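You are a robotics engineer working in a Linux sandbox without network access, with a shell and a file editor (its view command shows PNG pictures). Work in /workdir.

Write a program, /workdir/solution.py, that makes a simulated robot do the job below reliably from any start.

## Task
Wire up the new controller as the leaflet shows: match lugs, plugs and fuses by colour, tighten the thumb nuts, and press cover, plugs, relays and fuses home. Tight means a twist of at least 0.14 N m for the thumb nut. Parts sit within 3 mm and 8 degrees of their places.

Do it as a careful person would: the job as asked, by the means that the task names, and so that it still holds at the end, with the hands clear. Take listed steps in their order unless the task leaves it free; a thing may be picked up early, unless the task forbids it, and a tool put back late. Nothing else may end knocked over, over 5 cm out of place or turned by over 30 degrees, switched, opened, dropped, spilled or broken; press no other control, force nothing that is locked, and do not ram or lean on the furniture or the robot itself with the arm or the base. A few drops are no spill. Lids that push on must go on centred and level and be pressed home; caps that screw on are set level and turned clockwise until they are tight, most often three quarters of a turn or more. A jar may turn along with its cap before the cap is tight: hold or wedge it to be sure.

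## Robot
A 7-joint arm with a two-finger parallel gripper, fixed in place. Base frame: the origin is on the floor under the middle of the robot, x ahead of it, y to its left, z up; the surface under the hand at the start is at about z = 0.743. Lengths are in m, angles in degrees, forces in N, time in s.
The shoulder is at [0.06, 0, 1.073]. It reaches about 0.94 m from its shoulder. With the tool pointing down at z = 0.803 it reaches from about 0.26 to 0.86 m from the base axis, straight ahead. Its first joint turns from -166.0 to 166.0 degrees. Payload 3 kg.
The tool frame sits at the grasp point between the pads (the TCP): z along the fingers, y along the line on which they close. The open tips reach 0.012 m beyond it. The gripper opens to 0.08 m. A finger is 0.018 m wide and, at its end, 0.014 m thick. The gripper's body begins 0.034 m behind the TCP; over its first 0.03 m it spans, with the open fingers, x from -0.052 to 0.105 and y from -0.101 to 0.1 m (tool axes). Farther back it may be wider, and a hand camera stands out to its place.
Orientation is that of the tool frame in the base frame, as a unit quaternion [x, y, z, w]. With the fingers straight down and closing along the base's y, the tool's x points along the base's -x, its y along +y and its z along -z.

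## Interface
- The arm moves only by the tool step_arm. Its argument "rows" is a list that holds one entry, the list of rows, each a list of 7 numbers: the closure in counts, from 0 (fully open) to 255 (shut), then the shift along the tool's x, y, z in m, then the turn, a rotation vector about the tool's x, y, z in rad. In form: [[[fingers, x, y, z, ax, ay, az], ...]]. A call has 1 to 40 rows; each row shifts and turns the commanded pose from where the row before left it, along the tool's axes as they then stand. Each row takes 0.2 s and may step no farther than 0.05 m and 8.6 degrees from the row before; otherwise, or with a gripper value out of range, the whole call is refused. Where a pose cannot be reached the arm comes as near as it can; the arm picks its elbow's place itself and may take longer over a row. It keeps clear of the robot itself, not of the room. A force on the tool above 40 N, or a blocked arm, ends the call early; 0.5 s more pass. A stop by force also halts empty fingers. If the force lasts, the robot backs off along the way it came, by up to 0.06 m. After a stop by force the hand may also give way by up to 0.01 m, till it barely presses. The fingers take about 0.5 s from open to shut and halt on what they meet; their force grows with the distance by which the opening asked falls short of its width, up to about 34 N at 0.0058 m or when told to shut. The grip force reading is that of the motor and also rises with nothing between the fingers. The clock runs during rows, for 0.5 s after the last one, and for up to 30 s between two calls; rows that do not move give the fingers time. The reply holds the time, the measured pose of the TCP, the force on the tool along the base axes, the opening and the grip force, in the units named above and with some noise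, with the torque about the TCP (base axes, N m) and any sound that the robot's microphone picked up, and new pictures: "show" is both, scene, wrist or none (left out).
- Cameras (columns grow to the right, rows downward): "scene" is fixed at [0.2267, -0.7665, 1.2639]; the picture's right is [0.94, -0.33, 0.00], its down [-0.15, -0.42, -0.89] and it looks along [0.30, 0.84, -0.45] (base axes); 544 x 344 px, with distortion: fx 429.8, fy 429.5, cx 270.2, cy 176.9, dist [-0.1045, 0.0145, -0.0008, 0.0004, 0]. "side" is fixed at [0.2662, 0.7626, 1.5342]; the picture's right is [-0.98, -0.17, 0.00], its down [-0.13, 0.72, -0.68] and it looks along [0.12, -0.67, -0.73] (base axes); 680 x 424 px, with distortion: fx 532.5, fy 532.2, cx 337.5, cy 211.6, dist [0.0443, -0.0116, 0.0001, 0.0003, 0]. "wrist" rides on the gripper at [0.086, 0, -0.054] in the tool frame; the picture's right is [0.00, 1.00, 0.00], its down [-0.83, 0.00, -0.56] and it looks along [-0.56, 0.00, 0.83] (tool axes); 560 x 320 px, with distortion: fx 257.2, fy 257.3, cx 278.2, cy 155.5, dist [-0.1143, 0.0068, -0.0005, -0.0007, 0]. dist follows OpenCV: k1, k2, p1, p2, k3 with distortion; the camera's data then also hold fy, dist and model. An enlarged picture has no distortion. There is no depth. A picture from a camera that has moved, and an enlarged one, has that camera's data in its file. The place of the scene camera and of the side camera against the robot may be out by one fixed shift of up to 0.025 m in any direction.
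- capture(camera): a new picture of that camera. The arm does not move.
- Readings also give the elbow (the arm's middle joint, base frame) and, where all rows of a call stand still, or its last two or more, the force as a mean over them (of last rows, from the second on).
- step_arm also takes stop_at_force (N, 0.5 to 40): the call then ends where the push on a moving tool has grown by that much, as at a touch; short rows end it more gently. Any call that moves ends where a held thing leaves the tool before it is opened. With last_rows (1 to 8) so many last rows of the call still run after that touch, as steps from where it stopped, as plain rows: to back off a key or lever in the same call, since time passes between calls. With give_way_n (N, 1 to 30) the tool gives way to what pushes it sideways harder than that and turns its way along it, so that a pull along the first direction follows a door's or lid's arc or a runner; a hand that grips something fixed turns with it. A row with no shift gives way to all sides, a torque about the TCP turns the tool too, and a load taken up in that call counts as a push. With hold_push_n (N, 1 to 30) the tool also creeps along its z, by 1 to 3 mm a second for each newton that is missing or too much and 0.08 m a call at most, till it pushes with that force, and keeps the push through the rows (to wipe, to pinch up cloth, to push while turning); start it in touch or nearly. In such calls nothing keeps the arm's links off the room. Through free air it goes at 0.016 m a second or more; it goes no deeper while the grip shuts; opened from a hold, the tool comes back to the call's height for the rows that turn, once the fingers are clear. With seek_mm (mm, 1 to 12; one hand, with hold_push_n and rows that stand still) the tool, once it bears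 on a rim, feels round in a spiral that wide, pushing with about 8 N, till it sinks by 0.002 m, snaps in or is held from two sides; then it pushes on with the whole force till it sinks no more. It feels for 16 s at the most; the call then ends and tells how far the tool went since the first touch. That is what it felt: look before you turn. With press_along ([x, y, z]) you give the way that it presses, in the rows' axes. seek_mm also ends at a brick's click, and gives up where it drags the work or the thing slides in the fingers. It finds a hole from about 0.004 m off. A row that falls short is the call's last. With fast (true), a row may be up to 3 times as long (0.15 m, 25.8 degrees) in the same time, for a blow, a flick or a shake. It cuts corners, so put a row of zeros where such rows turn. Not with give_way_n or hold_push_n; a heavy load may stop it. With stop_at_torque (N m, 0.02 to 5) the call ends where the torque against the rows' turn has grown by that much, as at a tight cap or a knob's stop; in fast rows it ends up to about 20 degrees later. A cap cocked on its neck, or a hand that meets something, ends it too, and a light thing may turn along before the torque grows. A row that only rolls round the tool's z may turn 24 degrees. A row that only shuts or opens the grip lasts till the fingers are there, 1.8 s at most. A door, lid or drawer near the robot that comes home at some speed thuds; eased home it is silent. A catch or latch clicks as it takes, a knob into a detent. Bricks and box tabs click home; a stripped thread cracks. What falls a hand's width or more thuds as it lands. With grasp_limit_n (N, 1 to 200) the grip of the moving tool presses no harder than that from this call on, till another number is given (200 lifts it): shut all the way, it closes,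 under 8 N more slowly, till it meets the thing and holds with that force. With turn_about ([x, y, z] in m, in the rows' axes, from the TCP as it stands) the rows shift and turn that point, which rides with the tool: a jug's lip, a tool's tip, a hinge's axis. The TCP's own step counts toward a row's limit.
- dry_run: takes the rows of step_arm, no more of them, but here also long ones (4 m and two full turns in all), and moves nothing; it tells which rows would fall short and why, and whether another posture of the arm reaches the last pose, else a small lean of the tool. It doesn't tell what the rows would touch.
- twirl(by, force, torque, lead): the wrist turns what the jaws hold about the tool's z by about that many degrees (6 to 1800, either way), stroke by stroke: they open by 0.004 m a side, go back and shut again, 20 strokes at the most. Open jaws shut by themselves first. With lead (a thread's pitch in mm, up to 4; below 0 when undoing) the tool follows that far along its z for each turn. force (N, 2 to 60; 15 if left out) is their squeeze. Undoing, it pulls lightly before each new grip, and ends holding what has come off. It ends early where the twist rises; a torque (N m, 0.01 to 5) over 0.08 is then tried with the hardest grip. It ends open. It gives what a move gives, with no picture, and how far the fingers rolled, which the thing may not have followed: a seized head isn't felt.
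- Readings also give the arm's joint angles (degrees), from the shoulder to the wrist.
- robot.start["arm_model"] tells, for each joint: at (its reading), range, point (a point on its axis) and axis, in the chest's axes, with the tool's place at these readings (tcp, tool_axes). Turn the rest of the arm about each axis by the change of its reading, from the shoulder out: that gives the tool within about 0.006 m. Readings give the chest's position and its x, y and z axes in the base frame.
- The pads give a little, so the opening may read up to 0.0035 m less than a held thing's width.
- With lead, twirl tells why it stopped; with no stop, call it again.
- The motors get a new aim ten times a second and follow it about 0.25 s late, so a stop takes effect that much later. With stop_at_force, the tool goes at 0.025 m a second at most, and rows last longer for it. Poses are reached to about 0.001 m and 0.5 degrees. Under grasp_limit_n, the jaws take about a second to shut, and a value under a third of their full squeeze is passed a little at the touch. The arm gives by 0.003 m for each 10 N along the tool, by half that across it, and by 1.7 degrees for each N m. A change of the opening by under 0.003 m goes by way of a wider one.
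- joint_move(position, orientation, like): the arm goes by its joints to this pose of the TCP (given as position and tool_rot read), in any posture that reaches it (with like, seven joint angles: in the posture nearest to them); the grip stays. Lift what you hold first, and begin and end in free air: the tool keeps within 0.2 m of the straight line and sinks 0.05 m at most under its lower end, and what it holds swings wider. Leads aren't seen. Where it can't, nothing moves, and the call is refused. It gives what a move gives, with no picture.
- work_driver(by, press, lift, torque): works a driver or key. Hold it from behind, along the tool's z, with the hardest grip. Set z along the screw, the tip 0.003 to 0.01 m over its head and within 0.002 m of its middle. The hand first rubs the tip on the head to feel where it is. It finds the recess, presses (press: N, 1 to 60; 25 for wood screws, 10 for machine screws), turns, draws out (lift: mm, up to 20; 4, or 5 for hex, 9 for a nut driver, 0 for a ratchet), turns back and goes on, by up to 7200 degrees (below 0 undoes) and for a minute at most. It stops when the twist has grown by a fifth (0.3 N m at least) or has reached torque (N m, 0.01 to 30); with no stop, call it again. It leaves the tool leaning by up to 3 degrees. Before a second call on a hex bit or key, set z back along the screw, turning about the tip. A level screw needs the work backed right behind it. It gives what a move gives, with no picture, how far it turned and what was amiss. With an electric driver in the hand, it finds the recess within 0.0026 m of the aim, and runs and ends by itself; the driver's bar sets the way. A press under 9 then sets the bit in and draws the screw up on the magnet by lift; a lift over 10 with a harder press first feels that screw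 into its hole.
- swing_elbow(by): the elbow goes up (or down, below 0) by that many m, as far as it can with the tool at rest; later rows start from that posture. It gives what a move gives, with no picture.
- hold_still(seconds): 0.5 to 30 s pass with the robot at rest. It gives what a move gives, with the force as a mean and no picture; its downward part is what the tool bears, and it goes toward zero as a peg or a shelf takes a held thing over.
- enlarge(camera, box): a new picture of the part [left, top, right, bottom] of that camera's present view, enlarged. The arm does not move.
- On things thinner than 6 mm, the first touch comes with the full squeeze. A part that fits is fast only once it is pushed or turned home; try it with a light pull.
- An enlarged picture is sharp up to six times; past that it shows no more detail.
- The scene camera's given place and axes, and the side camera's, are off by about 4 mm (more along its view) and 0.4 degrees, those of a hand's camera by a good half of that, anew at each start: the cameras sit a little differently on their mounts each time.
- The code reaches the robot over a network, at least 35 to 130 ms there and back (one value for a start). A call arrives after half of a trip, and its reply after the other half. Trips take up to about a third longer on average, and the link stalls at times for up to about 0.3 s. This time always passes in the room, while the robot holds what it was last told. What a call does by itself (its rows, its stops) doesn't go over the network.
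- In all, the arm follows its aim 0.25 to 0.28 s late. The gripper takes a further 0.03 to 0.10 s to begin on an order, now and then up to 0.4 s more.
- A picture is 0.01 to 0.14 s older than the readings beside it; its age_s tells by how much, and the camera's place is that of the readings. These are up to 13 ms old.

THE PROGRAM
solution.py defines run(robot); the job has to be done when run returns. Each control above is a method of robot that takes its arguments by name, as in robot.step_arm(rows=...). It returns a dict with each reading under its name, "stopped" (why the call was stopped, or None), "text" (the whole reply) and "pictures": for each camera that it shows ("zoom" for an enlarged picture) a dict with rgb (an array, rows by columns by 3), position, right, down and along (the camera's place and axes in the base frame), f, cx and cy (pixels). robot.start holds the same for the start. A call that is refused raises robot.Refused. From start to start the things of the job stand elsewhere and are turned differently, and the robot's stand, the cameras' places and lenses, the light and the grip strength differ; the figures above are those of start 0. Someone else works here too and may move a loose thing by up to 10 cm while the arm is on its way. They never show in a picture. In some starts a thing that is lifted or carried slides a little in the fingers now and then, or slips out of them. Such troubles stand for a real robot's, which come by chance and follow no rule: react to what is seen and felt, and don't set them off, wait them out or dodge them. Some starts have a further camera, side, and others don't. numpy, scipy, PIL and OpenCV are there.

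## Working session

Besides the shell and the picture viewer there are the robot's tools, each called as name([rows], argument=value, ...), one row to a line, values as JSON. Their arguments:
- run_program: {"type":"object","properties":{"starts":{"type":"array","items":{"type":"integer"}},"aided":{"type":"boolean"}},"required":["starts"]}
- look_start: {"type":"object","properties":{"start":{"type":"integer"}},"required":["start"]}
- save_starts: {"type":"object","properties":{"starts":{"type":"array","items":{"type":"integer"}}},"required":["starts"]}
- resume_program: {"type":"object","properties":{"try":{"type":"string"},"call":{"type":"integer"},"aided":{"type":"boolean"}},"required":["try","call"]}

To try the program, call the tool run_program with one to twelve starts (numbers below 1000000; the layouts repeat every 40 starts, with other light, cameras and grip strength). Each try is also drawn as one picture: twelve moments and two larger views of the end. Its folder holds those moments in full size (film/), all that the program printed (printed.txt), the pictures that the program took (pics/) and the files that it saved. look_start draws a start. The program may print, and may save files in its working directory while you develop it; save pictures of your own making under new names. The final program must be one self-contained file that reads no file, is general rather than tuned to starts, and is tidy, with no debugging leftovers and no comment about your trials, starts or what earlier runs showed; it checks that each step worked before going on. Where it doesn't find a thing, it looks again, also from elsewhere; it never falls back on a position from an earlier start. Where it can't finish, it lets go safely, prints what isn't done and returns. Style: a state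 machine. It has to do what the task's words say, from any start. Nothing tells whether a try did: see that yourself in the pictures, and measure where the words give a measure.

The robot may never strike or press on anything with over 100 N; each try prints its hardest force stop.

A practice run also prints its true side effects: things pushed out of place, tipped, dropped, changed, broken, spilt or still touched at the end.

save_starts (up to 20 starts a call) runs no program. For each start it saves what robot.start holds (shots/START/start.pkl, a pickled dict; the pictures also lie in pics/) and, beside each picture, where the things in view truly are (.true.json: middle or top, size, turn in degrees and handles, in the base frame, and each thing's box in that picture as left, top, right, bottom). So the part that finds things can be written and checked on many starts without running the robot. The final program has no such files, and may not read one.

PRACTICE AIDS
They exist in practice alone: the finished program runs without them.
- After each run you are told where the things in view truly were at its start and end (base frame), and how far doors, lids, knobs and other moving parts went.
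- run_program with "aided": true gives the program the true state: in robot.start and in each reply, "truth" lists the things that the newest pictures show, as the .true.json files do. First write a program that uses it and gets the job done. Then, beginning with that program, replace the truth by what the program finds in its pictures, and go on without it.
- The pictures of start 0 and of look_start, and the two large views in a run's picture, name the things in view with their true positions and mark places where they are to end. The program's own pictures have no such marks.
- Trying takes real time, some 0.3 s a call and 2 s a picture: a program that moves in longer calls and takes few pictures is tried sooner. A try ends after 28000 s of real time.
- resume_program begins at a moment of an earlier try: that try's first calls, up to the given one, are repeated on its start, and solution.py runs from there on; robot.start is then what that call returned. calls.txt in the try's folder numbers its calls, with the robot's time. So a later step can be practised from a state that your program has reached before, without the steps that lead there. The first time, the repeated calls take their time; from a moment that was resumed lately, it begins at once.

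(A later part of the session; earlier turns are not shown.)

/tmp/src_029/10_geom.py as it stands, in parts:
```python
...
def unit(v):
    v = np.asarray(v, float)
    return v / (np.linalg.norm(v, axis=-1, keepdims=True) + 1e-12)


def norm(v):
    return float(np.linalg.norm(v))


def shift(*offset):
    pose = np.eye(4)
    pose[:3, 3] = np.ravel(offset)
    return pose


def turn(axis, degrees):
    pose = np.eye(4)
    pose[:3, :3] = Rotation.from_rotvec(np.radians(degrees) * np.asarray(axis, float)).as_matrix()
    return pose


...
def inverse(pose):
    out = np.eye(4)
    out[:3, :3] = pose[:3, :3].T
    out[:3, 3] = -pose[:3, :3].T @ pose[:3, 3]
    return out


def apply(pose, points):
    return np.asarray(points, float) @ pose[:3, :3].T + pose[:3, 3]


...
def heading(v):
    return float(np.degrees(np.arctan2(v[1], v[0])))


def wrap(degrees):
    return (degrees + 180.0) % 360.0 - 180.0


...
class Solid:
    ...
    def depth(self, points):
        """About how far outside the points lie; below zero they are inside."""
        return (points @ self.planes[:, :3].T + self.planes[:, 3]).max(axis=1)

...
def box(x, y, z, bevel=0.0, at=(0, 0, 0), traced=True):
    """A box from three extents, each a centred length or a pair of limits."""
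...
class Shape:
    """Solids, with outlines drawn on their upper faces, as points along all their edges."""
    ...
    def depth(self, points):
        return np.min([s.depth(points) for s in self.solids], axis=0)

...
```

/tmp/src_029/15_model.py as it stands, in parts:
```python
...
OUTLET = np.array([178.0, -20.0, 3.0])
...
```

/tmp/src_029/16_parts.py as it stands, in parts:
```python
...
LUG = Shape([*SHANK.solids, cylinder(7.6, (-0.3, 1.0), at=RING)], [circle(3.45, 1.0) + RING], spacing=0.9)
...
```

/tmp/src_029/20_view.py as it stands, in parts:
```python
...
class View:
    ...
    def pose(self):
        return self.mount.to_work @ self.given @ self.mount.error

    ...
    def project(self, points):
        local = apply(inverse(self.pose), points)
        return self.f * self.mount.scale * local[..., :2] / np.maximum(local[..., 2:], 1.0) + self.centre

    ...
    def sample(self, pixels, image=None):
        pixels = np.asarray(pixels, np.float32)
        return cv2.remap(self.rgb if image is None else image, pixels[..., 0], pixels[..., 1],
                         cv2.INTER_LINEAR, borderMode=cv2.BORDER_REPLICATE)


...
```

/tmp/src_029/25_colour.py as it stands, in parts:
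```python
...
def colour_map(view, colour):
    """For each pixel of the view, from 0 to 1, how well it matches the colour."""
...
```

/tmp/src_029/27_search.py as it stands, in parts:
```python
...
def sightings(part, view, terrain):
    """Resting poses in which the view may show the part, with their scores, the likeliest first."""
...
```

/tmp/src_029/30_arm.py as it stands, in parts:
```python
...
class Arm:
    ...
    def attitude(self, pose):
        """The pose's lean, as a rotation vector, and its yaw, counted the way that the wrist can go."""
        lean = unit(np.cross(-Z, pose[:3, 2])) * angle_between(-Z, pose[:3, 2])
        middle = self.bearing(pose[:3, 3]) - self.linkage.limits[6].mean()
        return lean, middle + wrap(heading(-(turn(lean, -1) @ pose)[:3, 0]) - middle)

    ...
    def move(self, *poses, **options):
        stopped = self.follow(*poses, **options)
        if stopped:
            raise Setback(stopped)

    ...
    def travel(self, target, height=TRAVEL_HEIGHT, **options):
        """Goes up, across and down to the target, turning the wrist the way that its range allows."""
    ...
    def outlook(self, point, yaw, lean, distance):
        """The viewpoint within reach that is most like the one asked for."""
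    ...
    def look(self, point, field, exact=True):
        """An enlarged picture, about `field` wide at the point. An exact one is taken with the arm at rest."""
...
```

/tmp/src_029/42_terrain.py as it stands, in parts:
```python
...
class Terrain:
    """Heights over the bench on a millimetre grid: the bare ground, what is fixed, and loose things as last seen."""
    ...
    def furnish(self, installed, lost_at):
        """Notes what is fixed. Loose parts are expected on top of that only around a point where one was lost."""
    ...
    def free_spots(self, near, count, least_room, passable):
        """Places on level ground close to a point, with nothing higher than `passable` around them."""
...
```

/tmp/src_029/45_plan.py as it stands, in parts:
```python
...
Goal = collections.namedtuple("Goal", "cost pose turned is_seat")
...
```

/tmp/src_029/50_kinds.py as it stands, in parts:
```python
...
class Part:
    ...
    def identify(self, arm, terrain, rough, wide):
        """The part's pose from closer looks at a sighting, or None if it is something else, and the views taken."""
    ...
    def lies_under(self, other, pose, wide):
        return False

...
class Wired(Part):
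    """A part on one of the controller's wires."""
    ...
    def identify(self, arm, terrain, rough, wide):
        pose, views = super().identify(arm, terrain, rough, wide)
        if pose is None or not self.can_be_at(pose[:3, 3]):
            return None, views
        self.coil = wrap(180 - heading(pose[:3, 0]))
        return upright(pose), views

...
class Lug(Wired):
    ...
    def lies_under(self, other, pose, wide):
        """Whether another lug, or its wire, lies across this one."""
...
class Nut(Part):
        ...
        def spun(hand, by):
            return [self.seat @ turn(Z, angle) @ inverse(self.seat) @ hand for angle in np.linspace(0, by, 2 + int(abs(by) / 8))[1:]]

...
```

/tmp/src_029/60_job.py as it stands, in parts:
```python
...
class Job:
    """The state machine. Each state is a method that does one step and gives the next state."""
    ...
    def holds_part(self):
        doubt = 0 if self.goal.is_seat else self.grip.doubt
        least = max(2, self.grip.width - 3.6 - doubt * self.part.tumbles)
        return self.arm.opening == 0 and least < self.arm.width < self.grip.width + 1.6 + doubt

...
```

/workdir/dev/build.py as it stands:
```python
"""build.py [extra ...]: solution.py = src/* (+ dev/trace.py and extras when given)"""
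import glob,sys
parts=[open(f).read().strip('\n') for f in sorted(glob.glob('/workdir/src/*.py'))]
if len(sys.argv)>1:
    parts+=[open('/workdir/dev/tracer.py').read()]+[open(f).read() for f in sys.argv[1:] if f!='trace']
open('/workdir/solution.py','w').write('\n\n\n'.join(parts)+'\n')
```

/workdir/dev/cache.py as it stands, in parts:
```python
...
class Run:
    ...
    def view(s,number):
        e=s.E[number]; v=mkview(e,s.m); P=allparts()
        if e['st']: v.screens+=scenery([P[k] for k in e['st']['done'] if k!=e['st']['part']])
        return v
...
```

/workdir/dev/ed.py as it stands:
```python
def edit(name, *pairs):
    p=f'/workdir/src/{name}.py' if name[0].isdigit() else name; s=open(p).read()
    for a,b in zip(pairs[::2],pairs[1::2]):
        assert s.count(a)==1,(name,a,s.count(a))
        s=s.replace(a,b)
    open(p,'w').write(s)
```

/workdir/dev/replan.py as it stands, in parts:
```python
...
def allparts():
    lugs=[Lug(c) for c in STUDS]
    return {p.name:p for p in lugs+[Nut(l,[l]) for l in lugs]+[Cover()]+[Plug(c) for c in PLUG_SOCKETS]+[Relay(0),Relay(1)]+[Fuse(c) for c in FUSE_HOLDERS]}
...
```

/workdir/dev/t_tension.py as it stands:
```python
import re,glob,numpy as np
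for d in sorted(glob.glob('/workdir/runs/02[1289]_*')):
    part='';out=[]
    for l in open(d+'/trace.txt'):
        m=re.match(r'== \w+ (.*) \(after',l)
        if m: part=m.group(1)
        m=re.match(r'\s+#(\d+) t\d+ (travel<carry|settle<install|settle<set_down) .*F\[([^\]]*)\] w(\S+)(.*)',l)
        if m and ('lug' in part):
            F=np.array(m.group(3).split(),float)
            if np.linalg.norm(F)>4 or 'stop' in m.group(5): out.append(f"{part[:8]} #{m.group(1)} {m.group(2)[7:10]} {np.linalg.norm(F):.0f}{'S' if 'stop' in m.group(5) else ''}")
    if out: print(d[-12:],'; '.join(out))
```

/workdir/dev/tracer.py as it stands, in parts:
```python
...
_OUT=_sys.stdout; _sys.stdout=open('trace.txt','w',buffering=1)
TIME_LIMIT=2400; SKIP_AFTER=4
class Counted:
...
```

```bash
cd /workdir/dev && sed -n 60,141p ../src/27_search.py && cat ../ex/short.py ../ex/only.py resume.py
```

```text
    return float(view.sample(view.project([apply(pose, core)]), body_map(view, part.colour, bool(part.faces))).mean())


def edge_scores(shape, views, poses, band):
    """For each pose, up to 1, how well the shape's edges run along those of the views."""
    some = slice(None, None, 1 + len(shape.points) // 600)
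    points, total = shape.points[some], 0.0
    for view in views:
        eyes = np.einsum("nji,nj->ni", poses[:, :3, :3], view.eye - poses[:, :3, 3])
        front1, front2 = (eyes @ n[some].T > (points * n[some]).sum(axis=1) for n in (shape.n1, shape.n2))
        i, j = np.nonzero((front1 != front2) | (front1 & shape.sharp[some]))
        pixels, ahead = (view.project(np.einsum("nij,nj->ni", poses[i, :3, :3], p[j]) + poses[i, :3, 3])
                         for p in (points, points + 0.1 * shape.tangents[some]))
        (tx, ty), (column, row) = unit(ahead - pixels).T, np.clip(np.rint(pixels), 0, view.size - 1).astype(int).T
        edges = edge_map(view, 2 ** int(np.log2(max(1.0, 0.7 * band * view.pixels_per_mm(poses[0, :3, 3])))))[row, column]
        along = np.clip(edges[:, 0] * (tx * tx - ty * ty) + edges[:, 1] * 2 * tx * ty, 0, 1)
        total = total + np.bincount(i, along, len(poses)) / (np.bincount(i, None, len(poses)) + 5)
    return total / len(views)


def scattered(poses, count, spread):
    """`count` copies of each pose, shifted and turned on the spot by chance; the first stays as it is."""
    out = np.repeat(poses, count, axis=0)
    noise = CHANCE.normal(size=(len(out), 6)) * spread
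    noise[::count] = 0
    out[:, :3, 3] += noise[:, :3]
    out[:, :3, :3] = Rotation.from_rotvec(noise[:, 3:], degrees=True).as_matrix() @ out[:, :3, :3]
    return out


def climb(part, views, poses, spread, band, keep, by_edges=False):
    """Improves the best few of the poses in ever finer random steps. Gives them with their scores, the best first."""
    def judged(width):
        scores = silhouette_scores(part, views, poses, width)
        return 0.4 * scores + edge_scores(part.shape, views, poses, width) if by_edges else scores

    poses = poses[np.argsort(-judged(band))[:keep]]
    finest = max(0.8, 1.8 / min(view.pixels_per_mm(poses[0, :3, 3]) for view in views))
    for share in np.geomspace(1.0, 0.35 * finest / band, 12):
        poses = scattered(poses, 24, share * np.asarray(spread))
        poses = poses[np.arange(0, len(poses), 24) + judged(max(finest, share * band)).reshape(-1, 24).argmax(axis=1)]
    return sorted(zip(poses, judged(finest)), key=lambda found: -found[1])


def sightings(part, view, terrain):
    """Resting poses in which the view may show the part, with their scores, the likeliest first."""
    middle, size = part.blob.corners.mean(axis=0), np.ptp(part.blob.corners, axis=0).max()
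    spots = patches(part, view)
    found = []
    for spot in spots[terrain.is_open(spots) & part.can_be_at(spots)][:20]:
        heights = [terrain.floor(spot) + apply(rest, middle)[2] for rest in part.rests]
        poses = np.array([shift(view.at_height(view.project(spot), z) - apply(rest, middle)) @ rest
                          for rest, z in zip(part.rests, heights)])
        step = part.thickness / 5
        pose, score = climb(part, [view], scattered(poses, int(12 * size), (size / 6, size / 6, 0, 0, 0, 180)),
                            (step, step, 0, 0, 0, 125 * step / size), part.thickness / 3, 4)[0]
        found.append((pose, min(score, 0.1 + colour_share(part, view, pose))))
    found += [(nest, 0.65 * colour_share(part, view, nest)) for nest in part.nests if view.shows(nest[:3, 3])]
    kept = []
    for pose, score in sorted(found, key=lambda f: -f[1]):
        if terrain.is_open(apply(pose, middle)) and all(norm((pose - other)[:2, 3]) > 10 for other, _ in kept):
            kept.append((pose, score))
    return kept


def faces_view(face, pose, view):
    place = pose @ face.place
    return unit(view.eye - place[:3, 3]) @ place[:3, 2] > 0.25


def lettering_score(faces, pose, views):
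    """From 0 to 1, how well the white on the faces lies where it should at this pose."""
    wanted, seen = [[0.0]], [[200.0]]
    for view, face in itertools.product(views, faces):
        if faces_view(face, pose, view):
            white = view.sample(view.project(apply(pose, face.points))).min(axis=2)
            white = np.maximum(white - np.percentile(white, 40), 0)
            seen.append(cv2.GaussianBlur(white, (0, 0), 2.5).ravel())
            wanted.append(cv2.GaussianBlur(face.white, (0, 0), 2.5).ravel())
    return float(unit(np.concatenate(wanted)) @ unit(np.concatenate(seen)))


_js=Job.__init__
def _j1(self,robot):
    _js(self,robot)
    self.parts=[p for p in self.parts if ('black' in p.name or not isinstance(p,(Lug,Nut,Plug)))]
    self.pressed_in=[p for p in self.pressed_in if p in self.parts]
    for q in self.parts: q.relies_on=[]
Job.__init__=_j1
TIME_LIMIT=1300
_ji=Job.__init__
def _j(self,robot):
    _ji(self,robot); self.to_do=self.to_do[:6]
Job.__init__=_j
"""resume.py rundir call|'part name' : writes ex/_resume.py for that moment; prints the call"""
from lib import *
import base64
d=sys.argv[1]; d=rundir(d) if d.isdigit() else '/workdir/runs/'+d
L=readlog(d)
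if sys.argv[2].isdigit():
    n=int(sys.argv[2]); st=dict([e for e in L if e['kind']=='state' and e['n']<=n][-1],n=n); k=len([e for e in L if e['n']<=n]); L.insert(k,st)
else: k=[i for i,e in enumerate(L) if e['kind']=='state' and e['state']=='search' and sys.argv[2] in e['part']][0]
mv=[e for e in L[:k] if e['kind']=='move'][-1]; mo=[e for e in L if 'mount' in e][-1]['mount']
R=dict(L[k],start=L[0]['start'],shape=L[0]['shape'],mount=mo,opening=mv['opening'],aim=mo['to_work']@inverse(mv['mount']['to_work'])@mv['aim'])
if len(sys.argv)>3: R['state']=sys.argv[3]
open('/workdir/ex/_resume.py','w').write(f"import base64\nRESUME=pickle.loads(base64.b64decode({base64.b64encode(pickle.dumps(R))!r}))\n")
print('call',L[k]['n'],R['state'],R['part'])
```

```bash
cd /workdir/dev && python - <<'E'
from ed import edit
edit('27_search','''    image = cv2.GaussianBlur(colour_map(view, colour), (0, 0), 1.0)
    bends''','''    image = cv2.GaussianBlur(colour_map(view, colour), (0, 0), 1.0)
    cv2.fillConvexPoly(image, view.outline(apply(pose, SLEEVE.corners)), 0.3)
    bends''',
'''"""Points along the wire that leaves a part's tail, and the turn of the part that would uncoil the wire."""''',
'''"""Points along the wire that leaves a lug, and the turn of the lug that would uncoil the wire and point it at the studs."""''')
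edit('16_parts','''SHANK = Shape([box(25.8, 11.3, 10.8, bevel=1.9), box''','''SLEEVE = box(25.8, 11.3, 10.8, bevel=1.9)
SHANK = Shape([SLEEVE, box''')
edit('42_terrain','''cv2.convexHull(np.rint(view.project(apply(pose, solid.corners))).astype(np.int32))''','''view.outline(apply(pose, solid.corners))''',
'''cv2.convexHull(np.rint(view.project(solid.corners)).astype(np.int32))''','''view.outline(solid.corners)''')
edit('50_kinds','''    def lies_under(self, other, pose, wide):
        return False
''','''    def lies_under(self, other, pose, wide, terrain):
        return False
''',
'''    caution = {"stop_at_force": 30}
''','''    caution = {"stop_at_force": 10}
''',
'''        wanted = self.coil + aside * wrap(self.fan_angle - 180)
        goals = []
        for spot in planner.terrain.free_spots(near, 4, 26, 6):
            if norm(spot - OUTLET) < max(self.reach + 15, norm(here - OUTLET)):
                for stance, most in itertools.product(self.stances, (0, 45, 90, 150, 220)):
                    turned = np.clip(wanted, -most, most)
                    goals.append(Goal(planner.DETOUR + 0.03 * norm(spot - near) + 0.02 * abs(wanted - turned),
                                      shift(spot) @ turn(Z, heading(pose[:3, 0]) + turned) @ stance, turned, False))
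        return goals
''','''        wanted = self.coil + aside * wrap(self.fan_angle - 180)
        turns = {np.clip(wanted, -most, most) for most in (0, 45, 90, 150, 220)}
        goals = [Goal(planner.DETOUR + 0.03 * norm(spot - near) + 0.02 * abs(wanted - turned),
                      shift(spot) @ turn(Z, heading(pose[:3, 0]) + turned) @ stance, turned, False)
                 for spot, stance, turned in itertools.product(planner.terrain.free_spots(near, 6, 26, 6), self.stances, turns)]
        return [goal for goal in goals if self.wire_needed(goal.pose) < max(self.reach - 5, self.wire_needed(pose))]

    def wire_needed(self, pose):
        return norm(apply(pose, -25 * X) - OUTLET)
''',
'''    stances = rests + [shift(0, 0, 7.5) @ turn(X, roll) for roll in (-80, 80)]
''','',
'''    def on_stud(self, yaw''','''    @property
    def stances(self):
        """A lug on its side is tipped back or, if its twisted wire keeps rolling it, right over."""
        return self.rests + [shift(0, 0, 7.5) @ turn(X, side * (80 if self.times_moved < 2 else 100)) for side in (-1, 1)]

    def on_stud(self, yaw''',
'''            self.is_kinked = abs(coil) > 250 or (LUG.depth(apply(inverse(pose), self.wire[5:])) < 3).any()
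            self.coil = self.coil if self.is_kinked else coil
''','''            passing = apply(inverse(pose), self.wire[5:])
            is_looped = (LUG.depth(passing) < 3).any()
            # A wire that lies across the sleeve would wind round the fingers if its loop were undone.
            is_across = ((np.abs(passing[:, 0] + 8) < 12) & (np.abs(passing[:, 1]) < 2.2)).any()
            self.coil = 90 + wrap(coil - 90) if is_across or abs(coil - 90) > (330 if is_looped else 230) else coil
            self.is_kinked = is_looped or (self.coil < 45 and self.lost_at is None)
''',
'''    def lies_under(self, other, pose, wide):
        """Whether''','''    def lies_under(self, other, pose, wide, terrain):
        """Whether''',
'''        line = np.linspace(line[:-1], line[1:], 4, endpoint=False)
        covered = wide.sample(wide.project(line), colour_map(wide, other.colour)) > 0.6
        return (covered & (np.linalg.norm(line - OUTLET, axis=2) > 80) & (line[..., 0] > 50)).sum() >= 3
''','''        line = np.linspace(line[:-1], line[1:], 4, endpoint=False).reshape(-1, 3)
        covered = wide.sample(wide.project([line]), colour_map(wide, other.colour))[0] > 0.6
        for sleeve, score in sightings(other, wide, terrain)[:1]:
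            covered |= (score > 0.6) & (np.abs(apply(inverse(sleeve), line)[:, :2]) < (28, 3)).all(axis=1)
        return (covered & (np.linalg.norm(line - OUTLET, axis=1) > 80) & (line[:, 0] > 50)).sum() >= 3
''',
'''        hand = spun(hand, arm.bearing(self.seat[:3, 3]) + 175 - arm.attitude(hand)[1])[-1]
''','''        farthest = min(arm.bearing(self.seat[:3, 3]) + 175, arm.attitude(arm.pose)[1] + arm.spare_roll - 15)
        hand = spun(hand, farthest - arm.attitude(hand)[1])[-1]
''')
edit('30_arm','''    def bearing(self, point):''','''    @property
    def spare_roll(self):
        """By how much the joints let the hand turn anticlockwise from here."""
        return -self.reply.get("joints allow a turn about the tool's z of", (360, -360))[1]

    def bearing(self, point):''')
edit('60_job','''self.part.lies_under(other, self.pose, self.wide)]''','''self.part.lies_under(other, self.pose, self.wide, self.terrain)]''',
'''part.is_kinked and not part.times_moved and''','''part.is_kinked and part.times_moved < 2 and''',
'''                return self.put_back if self.tries_in_hand > 1 else self.carry
''','''                return self.put_back if self.tries_in_hand > 1 else self.carry
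            if self.holds_part() and isinstance(part, Wired):
                arm.move(shift(30 * unit((OUTLET - arm.pose[:3, 3]) * (1, 1, 0))) @ arm.pose, step=10)
''')
E
grep -n "convexHull" ../src/*.py; sed -n '/^class View/,/^def /p' ../src/20_view.py | head -70; sed -i "s/'lug' in part/'plug' in part/" t_tension.py; python t_tension.py
```

```text
../src/42_terrain.py:32:            inside = cv2.fillConvexPoly(np.zeros(layer.shape, np.uint8), cv2.convexHull(self.cells(corners)), 1) > 0
class View:
    """A picture without distortion, with its camera."""

    def __init__(self, picture, mount, screens=()):
        self.f = float(picture["f"])
        self.centre = np.array([picture["cx"], picture["cy"]], float)
        rgb = np.ascontiguousarray(picture["rgb"])
        if picture.get("dist") is not None:
            wanted = np.array([[self.f, 0, self.centre[0]], [0, self.f, self.centre[1]], [0, 0, 1]])
            given = wanted.copy()
            given[1, 1] = picture.get("fy", self.f)
            rgb = cv2.undistort(rgb, given, np.asarray(picture["dist"], float), None, wanted)
        self.rgb = rgb.astype(np.float32)
        self.size = np.array(rgb.shape[1::-1])
        self.given = frame(1000 * np.asarray(picture["position"]), picture["right"], picture["along"])
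        self.mount = mount
        self.screens = list(screens)
        self.hand = None
        self.maps = {}

    @property
    def pose(self):
        return self.mount.to_work @ self.given @ self.mount.error

    @property
    def eye(self):
        return self.pose[:3, 3]

    def project(self, points):
        local = apply(inverse(self.pose), points)
        return self.f * self.mount.scale * local[..., :2] / np.maximum(local[..., 2:], 1.0) + self.centre

    def shows(self, points, margin=0):
        pixels = self.project(points)
        return ((pixels >= margin) & (pixels <= self.size - 1 - margin)).all(axis=-1)

    def sees(self, points, screens=()):
        """Which of the points lie in the picture with nothing known in front of them."""
        seen = self.shows(points, 3)
        for shape, place in [*screens, *self.screens]:
            local = inverse(place)
            seen[seen] = ~shape.hides(apply(local, points[seen]), apply(local, self.eye), 0.3)
        return seen

    def rays(self, pixels):
        flat = (np.asarray(pixels, float) - self.centre) / (self.f * self.mount.scale)
        return unit(np.concatenate([flat, np.ones_like(flat[..., :1])], axis=-1) @ self.pose[:3, :3].T)

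    def at_height(self, pixels, z):
        rays = self.rays(pixels)
        return self.eye + rays * (z - self.eye[2]) / rays[..., 2:]

    def pixels_per_mm(self, point):
        return self.f / norm(self.eye - point)

    def sample(self, pixels, image=None):
        pixels = np.asarray(pixels, np.float32)
        return cv2.remap(self.rgb if image is None else image, pixels[..., 0], pixels[..., 1],
                         cv2.INTER_LINEAR, borderMode=cv2.BORDER_REPLICATE)


class EdgeMatch:
    """The picture's edges that lie nearest to those of a shape, within a reach in pixels."""

    def __init__(self, view, shape, pose, reach, screens=()):
        self.view = view
        facing = shape.facing(view, pose)
        self.index, self.most = shape.visible(view, pose, screens, facing), len(facing)
        self.points = shape.points[self.index]
        pixels = view.project(apply(pose, self.points))
```

```bash
cd /workdir/dev && python - <<'E'
from ed import edit
edit('20_view','''    def shows(self, points, margin=0):''','''    def outline(self, points):
        return cv2.convexHull(np.rint(self.project(points)).astype(np.int32))

    def shows(self, points, margin=0):''')
E
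sed -i 's/SKIP_AFTER=4/SKIP_AFTER=10/' tracer.py; python build.py; cat > t_under.py <<'E'
from t_plan import *
seen=set()
for d in sorted(glob.glob('/workdir/runs/0*'),reverse=True):
    run,s=int(os.path.basename(d)[:3]),int(d.split('start')[1])
    if run<20 or 22<run<28 or not os.path.exists(d+'/log.pkl'): continue
    try: R=Run(run,s)
    except Exception: continue
    out=[]
    for st in [e for e in R.L if e['kind']=='state' and e['state']=='plan' and ' lug' in e['part']]:
        key=(s%40,st['part'])
        if key in seen: continue
        if st.get('wide') is None: st['wide']=[k for k,e in R.E.items() if e['n']<=st['n'] and e['where'].startswith('look_around')][-1]
        seen.add(key); pose=st['partpose']; wide=R.view(st['wide']); P=allparts(); part=P[st['part']]; T=Terrain(); T.furnish([P[k] for k in st['done']],None)
        Wired.identify=lambda self,*a:(pose,[])
        part.identify(None,T,pose,wide); o=''
        if part.is_kinked: o+=f' kink {part.coil:.0f}'
        for other in P.values():
            if isinstance(other,Lug) and other is not part and other.name not in st['done'] and part.lies_under(other,pose,wide,T): o+=' under '+other.colour
        if o: out.append(part.colour+o)
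    if out: print(s%40,'; '.join(out))
E
python t_under.py 2>&1 | tail -40
```

```text
36 red kink -57
35 red kink -4
33 red kink 206
30 black kink 245; red kink -7
29 black kink 292; red kink 40
22 yellow kink 37; red kink -56
19 black under blue; blue kink -111; green kink -174
17 red kink 1
16 red kink -63
31 red kink -165
28 yellow under red; red kink -23
25 red kink 186; yellow kink 14
24 red kink 179
23 black kink 250; red kink -61
20 red kink -11
13 red kink -223
7 black kink 357 under blue
11 black kink -61; red kink -74
9 red kink -82
6 red kink -14
5 red kink 10
2 red kink 196; green kink 365
3 green under red; yellow under red; red kink 87
```

```bash
cd /workdir && cat > ex/lugs.py <<'E'
_js=Job.__init__
def _j1(self,robot):
    _js(self,robot)
    self.parts=[p for p in self.parts if isinstance(p,Lug)]
    self.pressed_in=list(self.parts)
Job.__init__=_j1
_fin=Job.finish
def finish(self):
    self.arm.travel(self.arm.outlook(np.array([110,20,5.]),0,-3,320)); self.arm.look(np.array([110,20,5.]),420,exact=False)
    return _fin(self)
Job.finish=finish
TIME_LIMIT=900
E
python dev/build.py ex/lugs.py
```

```text
(no output)
```

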